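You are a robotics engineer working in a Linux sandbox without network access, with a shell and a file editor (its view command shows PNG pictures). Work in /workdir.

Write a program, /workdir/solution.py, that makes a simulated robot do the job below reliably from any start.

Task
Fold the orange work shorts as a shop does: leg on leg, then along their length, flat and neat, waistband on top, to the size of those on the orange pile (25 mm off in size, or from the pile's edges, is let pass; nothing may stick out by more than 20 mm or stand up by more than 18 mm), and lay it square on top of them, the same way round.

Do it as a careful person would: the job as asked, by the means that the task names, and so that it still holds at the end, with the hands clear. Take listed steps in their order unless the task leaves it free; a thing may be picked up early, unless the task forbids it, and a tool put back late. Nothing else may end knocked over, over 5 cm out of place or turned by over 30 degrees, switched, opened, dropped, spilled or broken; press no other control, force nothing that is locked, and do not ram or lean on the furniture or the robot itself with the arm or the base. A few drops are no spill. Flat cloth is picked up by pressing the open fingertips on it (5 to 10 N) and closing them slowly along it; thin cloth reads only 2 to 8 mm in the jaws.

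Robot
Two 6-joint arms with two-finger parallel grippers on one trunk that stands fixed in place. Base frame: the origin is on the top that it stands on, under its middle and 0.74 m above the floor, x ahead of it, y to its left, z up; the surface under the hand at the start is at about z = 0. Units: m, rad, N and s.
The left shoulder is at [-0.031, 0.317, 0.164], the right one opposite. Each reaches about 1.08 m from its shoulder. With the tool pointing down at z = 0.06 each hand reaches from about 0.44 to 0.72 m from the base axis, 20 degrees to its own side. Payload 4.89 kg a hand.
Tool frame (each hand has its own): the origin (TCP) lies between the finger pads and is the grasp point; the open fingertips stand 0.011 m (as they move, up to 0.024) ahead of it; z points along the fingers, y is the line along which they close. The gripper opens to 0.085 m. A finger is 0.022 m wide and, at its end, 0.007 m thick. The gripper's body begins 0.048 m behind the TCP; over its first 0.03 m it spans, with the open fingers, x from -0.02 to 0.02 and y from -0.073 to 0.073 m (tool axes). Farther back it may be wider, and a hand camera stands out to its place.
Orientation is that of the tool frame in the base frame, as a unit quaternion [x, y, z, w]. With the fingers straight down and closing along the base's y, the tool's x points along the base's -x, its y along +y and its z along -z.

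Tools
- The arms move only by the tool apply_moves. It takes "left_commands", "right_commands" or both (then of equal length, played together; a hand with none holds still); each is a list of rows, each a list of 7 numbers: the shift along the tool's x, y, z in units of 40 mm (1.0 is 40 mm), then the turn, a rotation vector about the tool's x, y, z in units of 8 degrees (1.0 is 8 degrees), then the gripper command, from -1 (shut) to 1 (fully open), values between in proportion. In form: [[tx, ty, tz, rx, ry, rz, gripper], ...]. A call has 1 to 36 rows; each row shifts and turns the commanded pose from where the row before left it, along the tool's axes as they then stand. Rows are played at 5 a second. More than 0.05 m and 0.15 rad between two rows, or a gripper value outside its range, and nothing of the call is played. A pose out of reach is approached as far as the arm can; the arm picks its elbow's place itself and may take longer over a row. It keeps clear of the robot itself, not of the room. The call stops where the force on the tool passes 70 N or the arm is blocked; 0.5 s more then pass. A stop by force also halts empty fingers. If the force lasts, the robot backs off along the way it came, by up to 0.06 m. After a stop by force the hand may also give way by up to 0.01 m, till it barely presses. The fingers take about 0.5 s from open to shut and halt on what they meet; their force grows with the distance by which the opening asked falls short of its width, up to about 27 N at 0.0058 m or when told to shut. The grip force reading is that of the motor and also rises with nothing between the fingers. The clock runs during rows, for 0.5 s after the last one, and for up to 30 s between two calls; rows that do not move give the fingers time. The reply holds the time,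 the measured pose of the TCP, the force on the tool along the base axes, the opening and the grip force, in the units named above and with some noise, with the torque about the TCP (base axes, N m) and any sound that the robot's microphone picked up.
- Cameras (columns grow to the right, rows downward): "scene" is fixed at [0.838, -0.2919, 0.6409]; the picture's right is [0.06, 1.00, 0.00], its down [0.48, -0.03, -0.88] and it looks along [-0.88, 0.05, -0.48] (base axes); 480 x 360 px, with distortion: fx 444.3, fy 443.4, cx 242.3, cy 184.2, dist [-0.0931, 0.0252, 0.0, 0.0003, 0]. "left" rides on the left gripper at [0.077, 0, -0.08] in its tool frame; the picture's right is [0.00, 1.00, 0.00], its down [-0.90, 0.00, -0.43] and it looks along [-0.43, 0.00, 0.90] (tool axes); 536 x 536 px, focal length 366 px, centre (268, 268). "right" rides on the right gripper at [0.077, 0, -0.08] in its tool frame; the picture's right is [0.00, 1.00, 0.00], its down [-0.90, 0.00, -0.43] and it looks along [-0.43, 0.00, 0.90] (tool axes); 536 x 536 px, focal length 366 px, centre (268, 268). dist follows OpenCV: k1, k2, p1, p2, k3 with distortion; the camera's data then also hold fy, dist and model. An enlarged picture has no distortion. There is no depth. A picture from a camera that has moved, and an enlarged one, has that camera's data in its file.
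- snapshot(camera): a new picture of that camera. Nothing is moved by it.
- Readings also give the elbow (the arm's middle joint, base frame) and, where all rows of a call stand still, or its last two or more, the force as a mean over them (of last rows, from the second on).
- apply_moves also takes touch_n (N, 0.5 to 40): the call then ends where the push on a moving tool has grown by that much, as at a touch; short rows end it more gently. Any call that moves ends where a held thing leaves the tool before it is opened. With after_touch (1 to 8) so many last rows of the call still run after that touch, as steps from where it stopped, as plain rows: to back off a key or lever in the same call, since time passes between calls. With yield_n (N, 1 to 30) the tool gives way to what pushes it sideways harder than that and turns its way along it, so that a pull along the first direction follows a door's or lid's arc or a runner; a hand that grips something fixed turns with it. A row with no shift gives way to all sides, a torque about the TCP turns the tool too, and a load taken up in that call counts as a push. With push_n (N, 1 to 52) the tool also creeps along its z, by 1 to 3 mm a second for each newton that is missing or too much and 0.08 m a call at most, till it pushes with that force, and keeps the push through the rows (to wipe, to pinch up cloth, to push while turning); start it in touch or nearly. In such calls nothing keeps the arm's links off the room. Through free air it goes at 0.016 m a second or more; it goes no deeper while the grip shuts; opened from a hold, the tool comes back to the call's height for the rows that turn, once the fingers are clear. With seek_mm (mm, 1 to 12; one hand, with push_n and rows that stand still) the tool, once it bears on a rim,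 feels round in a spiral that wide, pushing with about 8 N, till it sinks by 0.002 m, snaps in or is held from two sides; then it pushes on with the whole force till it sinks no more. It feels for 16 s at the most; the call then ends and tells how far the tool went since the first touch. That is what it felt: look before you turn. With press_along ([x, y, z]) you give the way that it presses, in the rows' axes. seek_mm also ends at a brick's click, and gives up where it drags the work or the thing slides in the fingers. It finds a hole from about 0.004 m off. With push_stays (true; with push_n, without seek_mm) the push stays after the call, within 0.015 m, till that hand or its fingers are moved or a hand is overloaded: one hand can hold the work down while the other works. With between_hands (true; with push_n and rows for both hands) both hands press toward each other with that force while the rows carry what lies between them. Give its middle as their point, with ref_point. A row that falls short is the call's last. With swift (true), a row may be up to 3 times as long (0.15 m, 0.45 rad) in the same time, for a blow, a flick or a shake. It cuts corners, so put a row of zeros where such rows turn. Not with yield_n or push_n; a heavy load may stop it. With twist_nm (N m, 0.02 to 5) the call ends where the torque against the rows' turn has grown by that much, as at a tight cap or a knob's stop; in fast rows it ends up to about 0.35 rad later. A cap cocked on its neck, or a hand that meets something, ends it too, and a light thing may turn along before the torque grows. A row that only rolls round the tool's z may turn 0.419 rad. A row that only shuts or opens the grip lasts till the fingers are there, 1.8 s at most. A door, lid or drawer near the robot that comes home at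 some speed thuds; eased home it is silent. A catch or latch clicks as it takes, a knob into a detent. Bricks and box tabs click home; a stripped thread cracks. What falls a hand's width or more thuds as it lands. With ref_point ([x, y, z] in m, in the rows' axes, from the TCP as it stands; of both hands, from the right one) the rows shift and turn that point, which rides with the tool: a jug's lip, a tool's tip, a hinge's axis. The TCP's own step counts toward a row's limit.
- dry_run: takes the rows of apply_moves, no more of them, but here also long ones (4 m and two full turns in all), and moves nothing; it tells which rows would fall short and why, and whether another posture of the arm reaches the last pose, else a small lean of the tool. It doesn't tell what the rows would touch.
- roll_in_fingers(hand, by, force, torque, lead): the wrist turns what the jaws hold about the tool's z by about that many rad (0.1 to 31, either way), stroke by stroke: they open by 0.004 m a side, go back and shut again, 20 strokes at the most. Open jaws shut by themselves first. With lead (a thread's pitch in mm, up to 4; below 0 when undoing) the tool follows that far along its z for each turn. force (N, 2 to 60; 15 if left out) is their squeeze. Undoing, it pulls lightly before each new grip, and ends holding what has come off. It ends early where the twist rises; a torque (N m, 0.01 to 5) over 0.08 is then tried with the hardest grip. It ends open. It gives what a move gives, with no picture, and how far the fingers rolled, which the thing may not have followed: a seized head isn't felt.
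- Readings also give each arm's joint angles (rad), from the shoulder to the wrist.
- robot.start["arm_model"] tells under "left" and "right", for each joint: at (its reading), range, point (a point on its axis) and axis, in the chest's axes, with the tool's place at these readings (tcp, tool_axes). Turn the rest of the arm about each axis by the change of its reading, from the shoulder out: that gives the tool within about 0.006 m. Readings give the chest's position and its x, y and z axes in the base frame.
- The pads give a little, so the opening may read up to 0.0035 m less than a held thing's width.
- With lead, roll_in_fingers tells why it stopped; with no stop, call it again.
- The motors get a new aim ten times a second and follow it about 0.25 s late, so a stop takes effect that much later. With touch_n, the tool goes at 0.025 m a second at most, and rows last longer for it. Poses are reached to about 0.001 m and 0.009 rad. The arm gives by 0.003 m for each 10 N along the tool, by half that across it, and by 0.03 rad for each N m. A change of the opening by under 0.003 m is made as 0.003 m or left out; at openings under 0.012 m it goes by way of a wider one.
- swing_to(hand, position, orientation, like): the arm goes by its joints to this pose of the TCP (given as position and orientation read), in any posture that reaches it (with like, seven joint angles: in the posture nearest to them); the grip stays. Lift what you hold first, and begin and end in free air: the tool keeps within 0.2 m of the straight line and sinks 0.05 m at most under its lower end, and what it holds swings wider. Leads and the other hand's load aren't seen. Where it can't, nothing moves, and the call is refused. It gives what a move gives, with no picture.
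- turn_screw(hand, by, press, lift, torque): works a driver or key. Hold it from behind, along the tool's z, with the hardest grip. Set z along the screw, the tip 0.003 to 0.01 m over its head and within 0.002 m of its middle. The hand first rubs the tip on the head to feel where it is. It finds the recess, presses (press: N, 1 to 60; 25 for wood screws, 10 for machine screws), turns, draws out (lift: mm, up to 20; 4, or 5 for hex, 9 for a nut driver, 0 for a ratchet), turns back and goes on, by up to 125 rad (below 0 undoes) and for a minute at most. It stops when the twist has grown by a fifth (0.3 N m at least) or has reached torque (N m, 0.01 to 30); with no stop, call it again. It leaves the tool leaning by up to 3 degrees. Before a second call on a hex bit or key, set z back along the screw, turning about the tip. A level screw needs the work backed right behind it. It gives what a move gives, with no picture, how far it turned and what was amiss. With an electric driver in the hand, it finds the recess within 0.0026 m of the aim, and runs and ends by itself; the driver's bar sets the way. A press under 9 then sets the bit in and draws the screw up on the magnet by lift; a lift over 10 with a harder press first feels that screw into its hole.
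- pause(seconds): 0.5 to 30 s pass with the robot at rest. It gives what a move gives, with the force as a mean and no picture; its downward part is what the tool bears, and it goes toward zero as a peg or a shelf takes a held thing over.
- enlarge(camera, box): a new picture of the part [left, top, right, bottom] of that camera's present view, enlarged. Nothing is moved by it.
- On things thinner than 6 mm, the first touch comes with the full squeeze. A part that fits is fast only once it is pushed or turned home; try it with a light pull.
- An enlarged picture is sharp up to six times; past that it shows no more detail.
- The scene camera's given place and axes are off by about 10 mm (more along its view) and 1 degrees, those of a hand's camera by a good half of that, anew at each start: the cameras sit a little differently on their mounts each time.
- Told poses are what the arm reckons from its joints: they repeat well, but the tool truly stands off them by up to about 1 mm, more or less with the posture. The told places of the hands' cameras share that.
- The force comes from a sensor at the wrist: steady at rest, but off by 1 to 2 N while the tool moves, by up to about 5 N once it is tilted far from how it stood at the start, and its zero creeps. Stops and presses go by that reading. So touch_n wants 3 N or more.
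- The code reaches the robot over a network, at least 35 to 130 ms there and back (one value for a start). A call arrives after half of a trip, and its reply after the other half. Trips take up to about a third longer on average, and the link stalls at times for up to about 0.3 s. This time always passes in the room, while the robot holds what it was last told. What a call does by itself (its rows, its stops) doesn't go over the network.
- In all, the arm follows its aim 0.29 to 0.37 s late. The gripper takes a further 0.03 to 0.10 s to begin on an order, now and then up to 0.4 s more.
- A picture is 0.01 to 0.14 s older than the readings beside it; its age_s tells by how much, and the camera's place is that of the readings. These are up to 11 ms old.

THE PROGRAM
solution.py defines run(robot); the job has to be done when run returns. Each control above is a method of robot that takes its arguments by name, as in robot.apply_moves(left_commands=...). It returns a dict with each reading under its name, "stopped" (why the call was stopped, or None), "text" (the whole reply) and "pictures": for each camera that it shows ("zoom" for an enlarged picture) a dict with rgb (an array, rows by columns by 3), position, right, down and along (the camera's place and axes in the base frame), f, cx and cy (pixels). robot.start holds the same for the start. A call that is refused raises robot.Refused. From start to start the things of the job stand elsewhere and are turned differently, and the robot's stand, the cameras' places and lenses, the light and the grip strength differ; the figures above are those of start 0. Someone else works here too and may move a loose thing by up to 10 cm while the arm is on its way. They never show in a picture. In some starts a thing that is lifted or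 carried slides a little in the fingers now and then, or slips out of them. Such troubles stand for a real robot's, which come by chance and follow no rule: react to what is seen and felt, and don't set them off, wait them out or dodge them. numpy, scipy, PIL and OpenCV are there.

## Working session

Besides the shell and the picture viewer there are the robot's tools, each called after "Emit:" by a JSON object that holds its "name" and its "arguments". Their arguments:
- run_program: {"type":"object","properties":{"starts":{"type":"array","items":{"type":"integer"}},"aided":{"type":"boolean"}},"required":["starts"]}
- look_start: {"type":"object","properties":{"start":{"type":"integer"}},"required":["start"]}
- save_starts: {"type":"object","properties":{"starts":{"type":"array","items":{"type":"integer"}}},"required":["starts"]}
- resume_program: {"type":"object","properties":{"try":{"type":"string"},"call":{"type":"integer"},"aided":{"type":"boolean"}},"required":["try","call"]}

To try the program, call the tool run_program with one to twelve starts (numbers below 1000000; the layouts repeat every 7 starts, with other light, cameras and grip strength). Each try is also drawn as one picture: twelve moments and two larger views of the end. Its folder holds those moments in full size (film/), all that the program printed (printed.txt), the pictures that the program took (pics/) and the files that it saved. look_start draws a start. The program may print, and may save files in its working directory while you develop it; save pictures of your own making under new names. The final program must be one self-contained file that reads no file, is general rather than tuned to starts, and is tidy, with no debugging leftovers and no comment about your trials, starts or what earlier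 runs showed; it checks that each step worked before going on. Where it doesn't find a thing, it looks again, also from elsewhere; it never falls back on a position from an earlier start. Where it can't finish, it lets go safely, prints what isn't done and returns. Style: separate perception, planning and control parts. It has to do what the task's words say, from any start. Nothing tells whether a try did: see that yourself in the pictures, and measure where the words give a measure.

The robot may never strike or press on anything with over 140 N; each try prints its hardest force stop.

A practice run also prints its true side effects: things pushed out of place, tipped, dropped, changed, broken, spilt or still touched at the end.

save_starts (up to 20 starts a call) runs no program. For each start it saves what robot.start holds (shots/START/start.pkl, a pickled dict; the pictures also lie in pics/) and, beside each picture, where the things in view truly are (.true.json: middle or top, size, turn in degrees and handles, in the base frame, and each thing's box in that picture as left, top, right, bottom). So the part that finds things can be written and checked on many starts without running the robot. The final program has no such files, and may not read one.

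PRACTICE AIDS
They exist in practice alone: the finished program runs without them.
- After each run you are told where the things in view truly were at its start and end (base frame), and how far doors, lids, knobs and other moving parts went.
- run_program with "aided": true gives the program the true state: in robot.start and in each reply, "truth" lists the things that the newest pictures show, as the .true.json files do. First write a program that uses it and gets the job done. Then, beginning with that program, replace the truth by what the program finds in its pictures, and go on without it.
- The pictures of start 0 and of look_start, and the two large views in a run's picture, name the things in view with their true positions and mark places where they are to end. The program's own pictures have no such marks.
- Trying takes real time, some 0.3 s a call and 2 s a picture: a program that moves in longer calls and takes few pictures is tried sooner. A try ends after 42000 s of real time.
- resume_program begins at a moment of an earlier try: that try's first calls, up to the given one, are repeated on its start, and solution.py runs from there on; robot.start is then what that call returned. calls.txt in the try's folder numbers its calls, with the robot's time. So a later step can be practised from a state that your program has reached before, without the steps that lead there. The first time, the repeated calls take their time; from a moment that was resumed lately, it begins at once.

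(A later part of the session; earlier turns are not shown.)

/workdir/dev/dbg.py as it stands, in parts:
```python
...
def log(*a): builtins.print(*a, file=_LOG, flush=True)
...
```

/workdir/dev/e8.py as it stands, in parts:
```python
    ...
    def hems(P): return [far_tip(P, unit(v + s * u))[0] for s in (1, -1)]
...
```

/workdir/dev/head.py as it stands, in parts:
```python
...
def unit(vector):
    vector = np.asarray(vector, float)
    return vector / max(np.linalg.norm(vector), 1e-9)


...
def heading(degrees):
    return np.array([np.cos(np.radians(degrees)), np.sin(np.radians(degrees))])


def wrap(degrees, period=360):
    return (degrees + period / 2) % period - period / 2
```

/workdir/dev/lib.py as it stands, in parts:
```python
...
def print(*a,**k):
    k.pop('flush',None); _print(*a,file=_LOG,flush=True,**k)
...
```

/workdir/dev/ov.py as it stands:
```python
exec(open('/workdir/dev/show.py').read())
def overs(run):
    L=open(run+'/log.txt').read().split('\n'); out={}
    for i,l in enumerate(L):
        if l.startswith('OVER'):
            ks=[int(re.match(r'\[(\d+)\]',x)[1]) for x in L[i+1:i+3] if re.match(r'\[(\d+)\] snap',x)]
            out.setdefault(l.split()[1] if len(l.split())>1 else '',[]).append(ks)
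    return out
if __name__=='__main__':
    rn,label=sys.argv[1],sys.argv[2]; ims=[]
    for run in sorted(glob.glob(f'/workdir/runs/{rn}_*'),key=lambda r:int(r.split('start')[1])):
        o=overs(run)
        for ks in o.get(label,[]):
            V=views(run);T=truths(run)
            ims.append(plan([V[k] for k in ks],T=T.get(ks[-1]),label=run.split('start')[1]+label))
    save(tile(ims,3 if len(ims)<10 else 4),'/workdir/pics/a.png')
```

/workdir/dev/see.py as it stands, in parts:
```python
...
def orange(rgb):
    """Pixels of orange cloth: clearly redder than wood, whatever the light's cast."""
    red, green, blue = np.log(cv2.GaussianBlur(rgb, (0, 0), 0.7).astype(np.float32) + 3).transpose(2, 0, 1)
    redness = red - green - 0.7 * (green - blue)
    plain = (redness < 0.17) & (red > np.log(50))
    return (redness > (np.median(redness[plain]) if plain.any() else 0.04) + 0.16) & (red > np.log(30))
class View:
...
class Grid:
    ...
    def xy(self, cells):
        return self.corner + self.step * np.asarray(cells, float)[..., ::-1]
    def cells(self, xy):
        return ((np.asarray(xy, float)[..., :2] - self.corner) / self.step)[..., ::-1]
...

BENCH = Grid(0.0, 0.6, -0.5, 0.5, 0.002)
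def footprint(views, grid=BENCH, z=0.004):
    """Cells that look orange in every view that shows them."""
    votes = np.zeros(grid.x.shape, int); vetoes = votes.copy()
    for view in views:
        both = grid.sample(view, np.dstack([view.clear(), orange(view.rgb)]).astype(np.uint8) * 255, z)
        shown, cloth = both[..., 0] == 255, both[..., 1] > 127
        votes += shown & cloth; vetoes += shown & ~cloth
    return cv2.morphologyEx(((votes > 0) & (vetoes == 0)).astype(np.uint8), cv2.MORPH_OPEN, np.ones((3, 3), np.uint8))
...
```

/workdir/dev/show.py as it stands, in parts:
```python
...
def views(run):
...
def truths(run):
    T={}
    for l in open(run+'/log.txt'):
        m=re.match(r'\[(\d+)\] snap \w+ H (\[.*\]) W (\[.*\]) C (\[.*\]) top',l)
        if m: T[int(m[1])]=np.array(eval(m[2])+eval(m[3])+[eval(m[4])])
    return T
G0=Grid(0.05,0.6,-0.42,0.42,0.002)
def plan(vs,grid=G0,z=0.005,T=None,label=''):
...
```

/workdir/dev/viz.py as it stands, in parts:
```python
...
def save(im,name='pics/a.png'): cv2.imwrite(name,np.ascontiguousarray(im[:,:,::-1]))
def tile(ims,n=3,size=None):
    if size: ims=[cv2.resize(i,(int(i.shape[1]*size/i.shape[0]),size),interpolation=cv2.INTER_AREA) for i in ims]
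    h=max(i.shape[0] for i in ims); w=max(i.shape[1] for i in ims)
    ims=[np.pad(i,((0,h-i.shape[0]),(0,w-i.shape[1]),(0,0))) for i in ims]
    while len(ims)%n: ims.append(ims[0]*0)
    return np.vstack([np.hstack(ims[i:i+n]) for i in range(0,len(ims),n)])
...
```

View /workdir/pics/a.png

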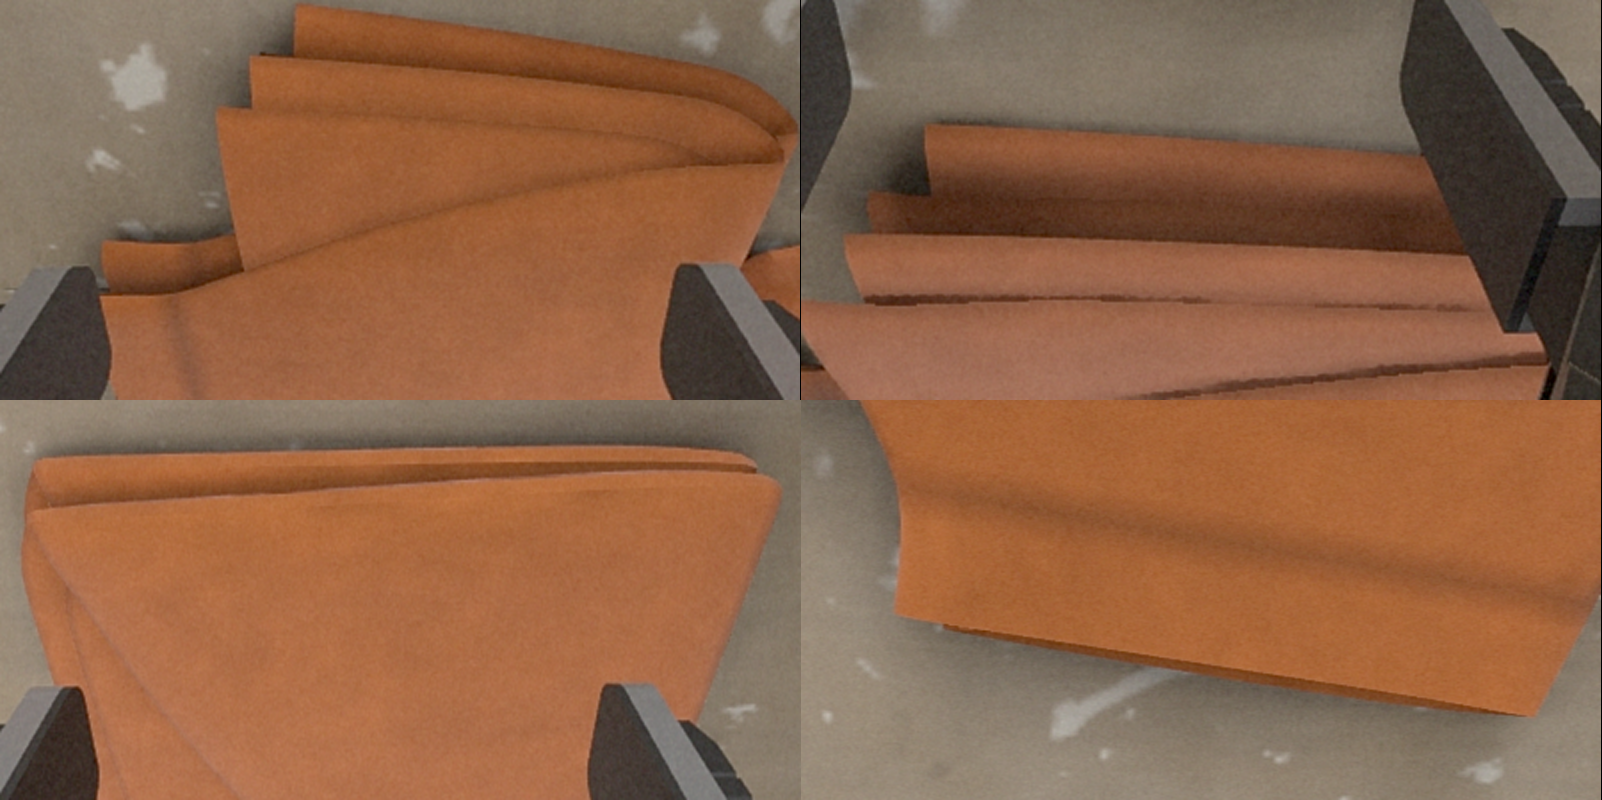

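```bash
cd /workdir; cat > dev/shape.py <<'E'

def left_of(vector):
    return np.array([-vector[1], vector[0]])


def along_line(corners, step=0.01):
    corners = np.asarray(corners, float)
    run = np.r_[0, np.cumsum(np.linalg.norm(np.diff(corners, axis=0), axis=1))]
    return np.stack([np.interp(np.arange(0, run[-1], step), run, column) for column in corners.T], 1)


# Outlines in the shorts' own axes: u across from the centre seam, v down from the waist edge.
SEAM = np.array([(0.181, 0), (0.183, 0.036), (0.211, 0.086), (0.24, 0.146), (0.261, 0.206), (0.277, 0.266),
                 (0.288, 0.32), (0.29, 0.48)])
WAIST_SHAPE = along_line(np.r_[SEAM[3::-1] * (-1, 1), SEAM[:4]])
STRIP_SHAPE = along_line(np.r_[[(0.03, 0.48), (0, 0.29), (0, 0)], SEAM, [(0.03, 0.48)]])
PILE_SHAPE = along_line([(0, 0.266), (0, 0), (0.19, 0), (0.19, 0.04), (0.205, 0.066), (0.284, 0.066), (0.3, 0.076),
                         (0.3, 0.226), (0.266, 0.266), (0, 0.266)])


class Frame:
    """Where a pair of shorts lies: the middle of its waist edge, and the bearing from there to the legs."""

    def __init__(self, origin, angle):
        self.origin, self.angle = np.array(origin, float), float(angle)
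        self.v = heading(angle)
        self.u = left_of(self.v)

    def at(self, uv):
        return self.origin + np.asarray(uv, float) @ np.array([self.u, self.v])

    def own(self, xy):
        return (np.asarray(xy, float) - self.origin) @ np.array([self.u, self.v]).T


class Patch:
    """One piece of orange cloth, seen from above."""

    def __init__(self, mask, grid):
        self.grid, self.mask = grid, mask.astype(np.uint8)
        self.points = np.stack([grid.x[mask], grid.y[mask]], 1)
        self.area = len(self.points) * grid.step ** 2
        contours = cv2.findContours(self.mask, cv2.RETR_EXTERNAL, cv2.CHAIN_APPROX_NONE)[0]
        self.contour = max(contours, key=len)
        self.rim = grid.xy(self.contour[:, 0])
        self.field = grid.step * (ndimage.distance_transform_edt(~mask) - ndimage.distance_transform_edt(mask))

    def outside(self, xy):
        """How far these points lie outside the cloth (below 0 inside it)."""
        return ndimage.map_coordinates(self.field, np.moveaxis(self.grid.cells(xy)[..., ::-1], -1, 0), order=1, mode='nearest')

    def fit(self, shape, angles=range(0, 360, 5)):
        """The frame that lays `shape` best on the rim, and the share of the shape that it then meets."""
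        tries = []
        for angle in angles:
            frame = Frame((0, 0), angle)
            own = frame.own(self.rim)
            across = np.arange(own[:, 0].min() - shape[:, 0].min() - 0.03, own[:, 0].max() - shape[:, 0].max() + 0.03, 0.01)
            origins = np.array([frame.at((u, own[:, 1].min() + v)) for u in across for v in (0.003, 0.015)])
            if len(origins):
                costs = np.minimum(np.abs(self.outside(origins[:, None] + frame.at(shape))), 0.02).mean(1)
                tries.append((costs.min(), *origins[costs.argmin()], angle / 300))
        if not tries:
            return None, 0.0

        def misfit(x):
            return self.outside(Frame(x[:2], x[2] * 300).at(shape))
        fits = [least_squares(misfit, start[1:], loss='cauchy', f_scale=0.004, diff_step=1e-3, max_nfev=25) for start in sorted(tries)[:4]]
        best = min(fits, key=lambda fit: fit.cost)
        return Frame(best.x[:2], wrap(best.x[2] * 300)), float(np.mean(np.abs(best.fun) < 0.008))

    def span(self, frame, v):
        """The least and the greatest u of the cloth on the line v."""
        own = frame.own(self.points)
        row = own[np.abs(own[:, 1] - v) < 0.004, 0]
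        return (row.min(), row.max()) if len(row) else (0.0, 0.0)

    def inner_hems(self, frame, margin=0.035):
        """The crotch, and the two sides of the gap between the legs, `margin` above the hems."""
        defects = cv2.convexityDefects(self.contour, np.sort(cv2.convexHull(self.contour, returnPoints=False), axis=0))
        for first, last, deepest, depth in sorted([] if defects is None else defects[:, 0], key=lambda d: -d[3]):
            crotch = self.rim[deepest]
            u, v = frame.own(crotch)
            if depth / 256 * self.grid.step > 0.08 and abs(u) < 0.07 and 0.22 < v < 0.42:
                count, sides = len(self.rim), []
                down = unit(crotch - frame.origin)
                for step, end in ((-1, first), (1, last)):
                    edge = self.rim[(deepest + step * np.arange(1 + (step * (end - deepest)) % count)) % count]
                    reach = (edge - frame.origin) @ down
                    hem = reach[np.abs((edge - crotch) @ left_of(down)) < 0.09].max()
                    sides.append(edge[np.argmax(reach > hem - margin)])
                return crotch, sorted(sides, key=lambda side: side @ frame.u)
        return None


def patches(views, grid=BENCH, z=0.004):
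    """The pieces of orange cloth in view, largest first."""
    count, labels, stats, _ = cv2.connectedComponentsWithStats(footprint(views, grid, z))
    sizes = stats[1:, cv2.CC_STAT_AREA] * grid.step ** 2
    return [Patch(labels == 1 + i, grid) for i in np.argsort(-sizes) if sizes[i] > 0.01]
E
cat > /tmp/p.py <<'E'
exec(open('/workdir/dev/ov.py').read().split("if __name__")[0]); exec(open('/workdir/dev/shape.py').read())
import time
ims=[]
def draw(im,pts,grid=G0,c=(0,0,255),r=1):
    for p in pts: cv2.circle(im,tuple(grid.cells(p).round().astype(int)),r,c,-1)
for rn,label in (('011','HH'),('013','HH'),('013','flat'),('013','half')):
  for run in sorted(glob.glob(f'/workdir/runs/{rn}_*')):
    o=overs(run)
    if label not in o: continue
    V=views(run); ks=o[label][0]; T=truths(run)[ks[-1]]; vs=[V[k] for k in ks]
    t=time.time(); P=patches(vs)[0]; shape=STRIP_SHAPE if label=='half' else WAIST_SHAPE; F,s=P.fit(shape); t=time.time()-t
    if F is None: print(run[-2:],label,'none'); continue
    W=F.own(T[2:4,:2]); print(run[-2:],label,round(s,2),'area %.3f'%P.area,'W',W.round(3).tolist(),'t %.2f'%t)
    im=plan(vs,T=T,label=run[-2:]+label+' %.2f'%s); draw(im,F.at(shape))
    if label=='flat':
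        h=P.inner_hems(F)
        if h: draw(im,[h[0],*h[1]],c=(255,255,255),r=3)
    if rn=='011' or label=='flat': ims.append(im)
G=Grid(-0.2,0.56,-1.04,-0.3,0.002)
for s in range(48,60):
    if s==57: continue
    V=views(f'/workdir/runs/013_start{s}'); P=patches([V[4]],G,0.026)[0]; F,sc=P.fit(PILE_SHAPE); print(s,s%7,F.at((0.1535,0.134)).round(3),round(wrap(F.angle+90),1),round(sc,2),round(P.area,4))
save(tile(ims,4),'/workdir/pics/a.png')
E
python3 /tmp/p.py
```

```text
36 HH 0.74 area 0.099 W [[-0.178, 0.001], [0.19, 0.012]] t 0.13
37 HH 0.94 area 0.157 W [[-0.18, 0.007], [0.186, 0.01]] t 0.11
38 HH 0.62 area 0.071 W [[-0.168, 0.184], [-0.16, 0.062]] t 0.10
39 HH 0.94 area 0.145 W [[-0.18, -0.002], [0.15, 0.022]] t 0.11
40 HH 0.59 area 0.115 W [[-0.056, 0.173], [-0.323, 0.077]] t 0.13
41 HH 0.45 area 0.079 W [[-0.141, -0.008], [0.156, -0.045]] t 0.11
42 HH 0.62 area 0.164 W [[-0.208, 0.262], [-0.128, -0.015]] t 0.12
43 HH 0.58 area 0.097 W [[0.172, 0.068], [0.392, 0.134]] t 0.11
44 HH 1.0 area 0.166 W [[-0.182, 0.003], [0.182, 0.004]] t 0.12
45 HH 1.0 area 0.162 W [[-0.184, 0.005], [0.184, 0.009]] t 0.12
46 HH 0.99 area 0.162 W [[-0.188, 0.005], [0.183, 0.008]] t 0.12
47 HH 1.0 area 0.158 W [[-0.183, 0.004], [0.184, 0.007]] t 0.11
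48 HH 0.33 area 0.089 W [[-0.002, 0.18], [0.187, 0.24]] t 0.12
49 HH 1.0 area 0.176 W [[-0.181, 0.004], [0.18, 0.007]] t 0.13
50 HH 0.72 area 0.161 W [[-0.182, 0.005], [0.165, 0.023]] t 0.13
51 HH 0.61 area 0.073 W [[-0.026, 0.11], [-0.118, 0.103]] t 0.10
52 HH 1.0 area 0.158 W [[-0.183, 0.004], [0.182, 0.008]] t 0.10
53 HH 0.84 area 0.160 W [[-0.184, 0.007], [0.144, 0.012]] t 0.11
54 HH 1.0 area 0.162 W [[-0.18, 0.003], [0.181, 0.007]] t 0.12
55 HH 1.0 area 0.170 W [[-0.182, 0.003], [0.178, 0.005]] t 0.13
56 HH 1.0 area 0.160 W [[-0.183, 0.004], [0.179, 0.005]] t 0.12
58 HH 0.88 area 0.166 W [[-0.184, 0.002], [0.149, 0.014]] t 0.13
59 HH 1.0 area 0.157 W [[-0.185, 0.004], [0.183, 0.007]] t 0.12
49 flat 0.94 area 0.203 W [[0.189, 0.005], [-0.161, 0.007]] t 0.12
50 flat 0.87 area 0.195 W [[0.172, 0.008], [-0.172, 0.025]] t 0.12
52 flat 0.81 area 0.215 W [[0.187, 0.008], [-0.173, 0.017]] t 0.13
53 flat 0.75 area 0.187 W [[0.185, 0.021], [-0.16, 0.006]] t 0.12
54 flat 0.94 area 0.212 W [[0.18, 0.0], [-0.17, 0.014]] t 0.13
55 flat 0.77 area 0.215 W [[0.177, 0.006], [-0.167, 0.015]] t 0.13
56 flat 0.93 area 0.219 W [[0.178, 0.003], [-0.194, 0.018]] t 0.13
58 flat 0.86 area 0.209 W [[0.182, 0.013], [-0.17, 0.017]] t 0.13
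59 flat 0.86 area 0.226 W [[0.179, 0.031], [-0.176, 0.014]] t 0.13
49 half 0.55 area 0.106 W [[0.193, 0.02], [0.154, 0.014]] t 0.16
50 half 0.57 area 0.106 W [[0.182, 0.025], [0.187, 0.017]] t 0.16
52 half 0.67 area 0.117 W [[0.195, 0.028], [0.178, 0.038]] t 0.16
54 half 0.56 area 0.106 W [[0.177, 0.038], [0.169, 0.019]] t 0.15
55 half 0.47 area 0.106 W [[0.169, 0.028], [0.182, 0.007]] t 0.16
56 half 0.5 area 0.104 W [[0.158, 0.044], [0.176, 0.024]] t 0.15
59 half 0.59 area 0.135 W [[0.131, 0.502], [0.134, 0.46]] t 0.17
48 6 [ 0.071 -0.679] -88.8 0.6 0.0223
49 0 [ 0.2   -0.684] -84.1 0.95 0.0664
50 1 [ 0.077 -0.667] -88.7 0.83 0.0516
51 2 [ 0.129 -0.675] -81.0 0.65 0.0231
52 3 [ 0.103 -0.7  ] -100.3 0.76 0.0311Traceback (most recent call last):
  File "/tmp/p.py", line 22, in <module>
    V=views(f'/workdir/runs/013_start{s}'); P=patches([V[4]],G,0.026)[0]; F,sc=P.fit(PILE_SHAPE); print(s,s%7,F.at((0.1535,0.134)).round(3),round(wrap(F.angle+90),1),round(sc,2),round(P.area,4))
                                              ~~~~~~~~~~~~~~~~~~~~~~~^^^
IndexError: list index out of range
```

View /workdir/pics/a.png

```text
The path /workdir/pics/a.png does not exist. Please provide a valid path.
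```

```bash
cd /workdir; cat > /tmp/p.py <<'E'
exec(open('/workdir/dev/ov.py').read().split("if __name__")[0]); exec(open('/workdir/dev/shape.py').read())
ims=[]
for s in [36,37,38,39,40,41,48,49,50,51,52,53,54,55,56]:
    run=glob.glob(f'/workdir/runs/01[13]_start{s}')[0]
    V=views(run); v=V[4]; r,g,b=np.log(cv2.GaussianBlur(v.rgb,(0,0),0.7).astype(np.float32)+3).transpose(2,0,1)
    v2=V[overs(run)['HH'][0][0]]; r2,g2,b2=np.log(cv2.GaussianBlur(v2.rgb,(0,0),0.7).astype(np.float32)+3).transpose(2,0,1)
    im=np.zeros((260,260,3),np.uint8)
    for (A,B,C),col in (((r,g,b),(255,255,0)),((r2,g2,b2),(0,200,255))):
        H=np.histogram2d((A-B)[:360].ravel(),(B-C)[:360].ravel(),260,[[-0.2,1.1],[-0.2,1.1]])[0]
        im=np.maximum(im,(np.clip(np.log1p(H)/5,0,1)[...,None]*col).astype(np.uint8))
    im[40]=im[140]=im[240]=80; im[:,40]=im[:,140]=im[:,240]=80
    cv2.putText(im,str(s),(200,20),0,0.6,(255,255,255),1)
    ims+= [im,cv2.resize(v.rgb,(260,260),interpolation=cv2.INTER_AREA)]
save(tile(ims,6),'/workdir/pics/a.png')
E
python3 /tmp/p.py
```

```text
(no output)
```

View /workdir/pics/a.png

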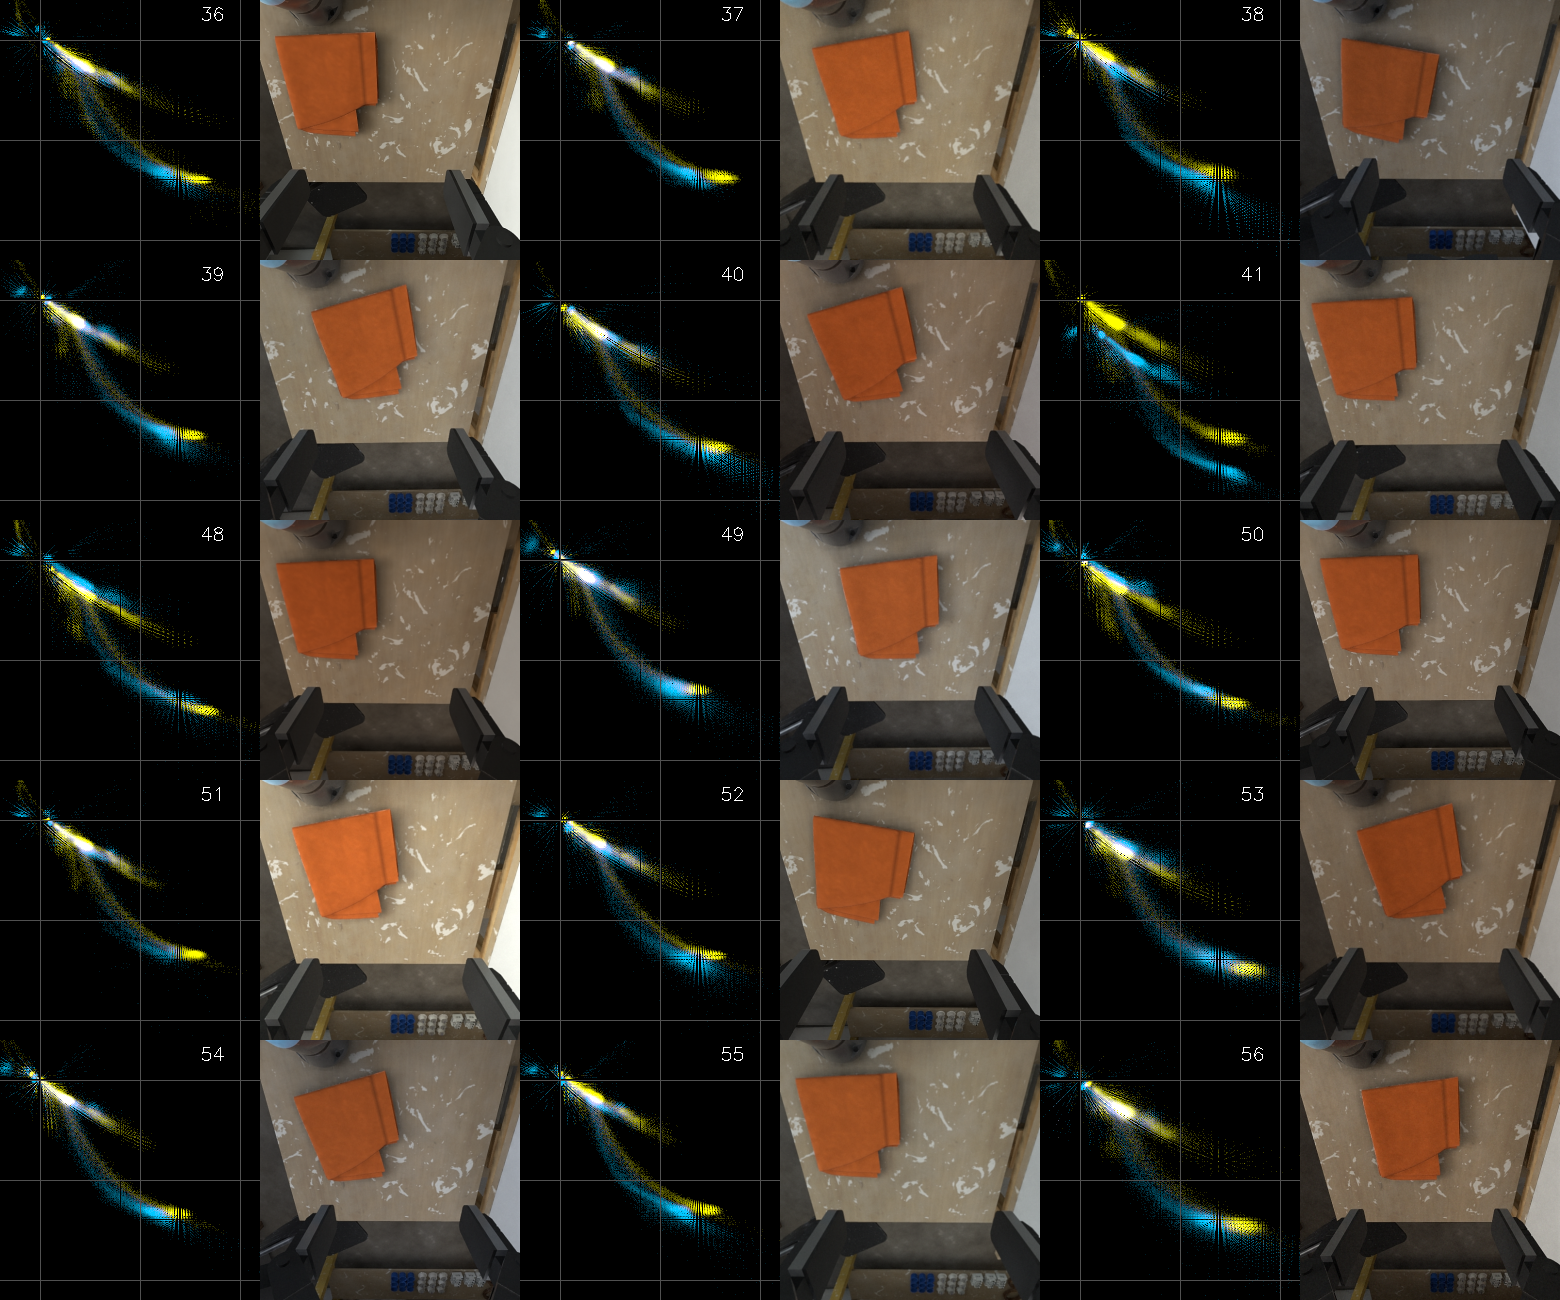

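```bash
cd /workdir; python3 - <<'E'
s=open('dev/see.py').read()
s=s.replace("red - green - 0.7 * (green - blue)","red - green - 0.3 * (green - blue)").replace("(redness < 0.17)","(redness < 0.3)").replace("else 0.04) + 0.16)","else 0.08) + 0.21)")
s=s.replace("BENCH = Grid(0.0, 0.6, -0.5, 0.5, 0.002)","BENCH = Grid(0.0, 0.6, -0.5, 0.62, 0.002)")
open('dev/see.py','w').write(s)
E
cat > /tmp/p.py <<'E'
exec(open('/workdir/dev/ov.py').read().split("if __name__")[0]); exec(open('/workdir/dev/shape.py').read())
import time
ims=[]
def draw(im,pts,grid=G0,c=(0,0,255),r=1):
    for p in pts: cv2.circle(im,tuple(grid.cells(p).round().astype(int)),r,c,-1)
for rn,label in (('011','HH'),('013','flat')):
  for run in sorted(glob.glob(f'/workdir/runs/{rn}_*')):
    o=overs(run)
    if label not in o: continue
    V=views(run); ks=o[label][0]; T=truths(run)[ks[-1]]; vs=[V[k] for k in ks]
    P=patches(vs)[0]; shape=WAIST_SHAPE; F,s=P.fit(shape)
    im=plan(vs,T=T,label=run[-2:]+label+' %.2f'%s); draw(im,F.at(shape)); draw(im,P.rim[::3],c=(255,255,255),r=0)
    if label=='flat':
        h=P.inner_hems(F)
        if h: draw(im,[h[0],*h[1]],c=(255,255,255),r=3)
    if label=='flat' or s<0.95: ims.append(im)
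G=Grid(-0.2,0.56,-1.04,-0.3,0.002)
for s in range(36,60):
    if s==57: continue
    V=views(glob.glob(f'/workdir/runs/01[13]_start{s}')[0]); P=patches([V[4]],G,0.026)[0]; F,sc=P.fit(PILE_SHAPE); print(s,s%7,F.at((0.1535,0.134)).round(3),round(wrap(F.angle+90),1),round(sc,2),round(P.area,4))
save(tile(ims,4),'/workdir/pics/a.png')
E
python3 /tmp/p.py | sort -k2,2 -s
```

```text
42 0 [ 0.203 -0.686] -84.3 0.94 0.0738
49 0 [ 0.203 -0.684] -84.6 0.97 0.0737
56 0 [ 0.206 -0.685] -84.5 0.98 0.0735
36 1 [ 0.079 -0.667] -89.1 0.87 0.0742
43 1 [ 0.077 -0.666] -89.1 0.83 0.0743
50 1 [ 0.078 -0.667] -88.8 0.79 0.0738
37 2 [ 0.13  -0.678] -81.9 0.92 0.0744
44 2 [ 0.132 -0.675] -81.4 0.85 0.074
51 2 [ 0.131 -0.676] -81.4 0.85 0.074
58 2 [ 0.133 -0.678] -82.3 0.98 0.0737
38 3 [ 0.108 -0.701] -100.1 0.97 0.074
45 3 [ 0.107 -0.701] -100.0 0.97 0.0735
52 3 [ 0.105 -0.701] -100.3 0.99 0.074
59 3 [ 0.106 -0.697] -100.0 0.94 0.0736
39 4 [ 0.202 -0.671] -77.8 0.97 0.0738
46 4 [ 0.202 -0.672] -77.7 0.96 0.0737
53 4 [ 0.206 -0.672] -78.1 0.99 0.0739
40 5 [ 0.128 -0.687] -76.8 0.88 0.074
47 5 [ 0.128 -0.686] -77.6 0.99 0.0742
54 5 [ 0.127 -0.687] -76.5 0.84 0.0741
41 6 [ 0.075 -0.677] -88.2 0.95 0.0737
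48 6 [ 0.073 -0.677] -87.8 0.81 0.0742
55 6 [ 0.074 -0.678] -87.5 0.8 0.0743
```

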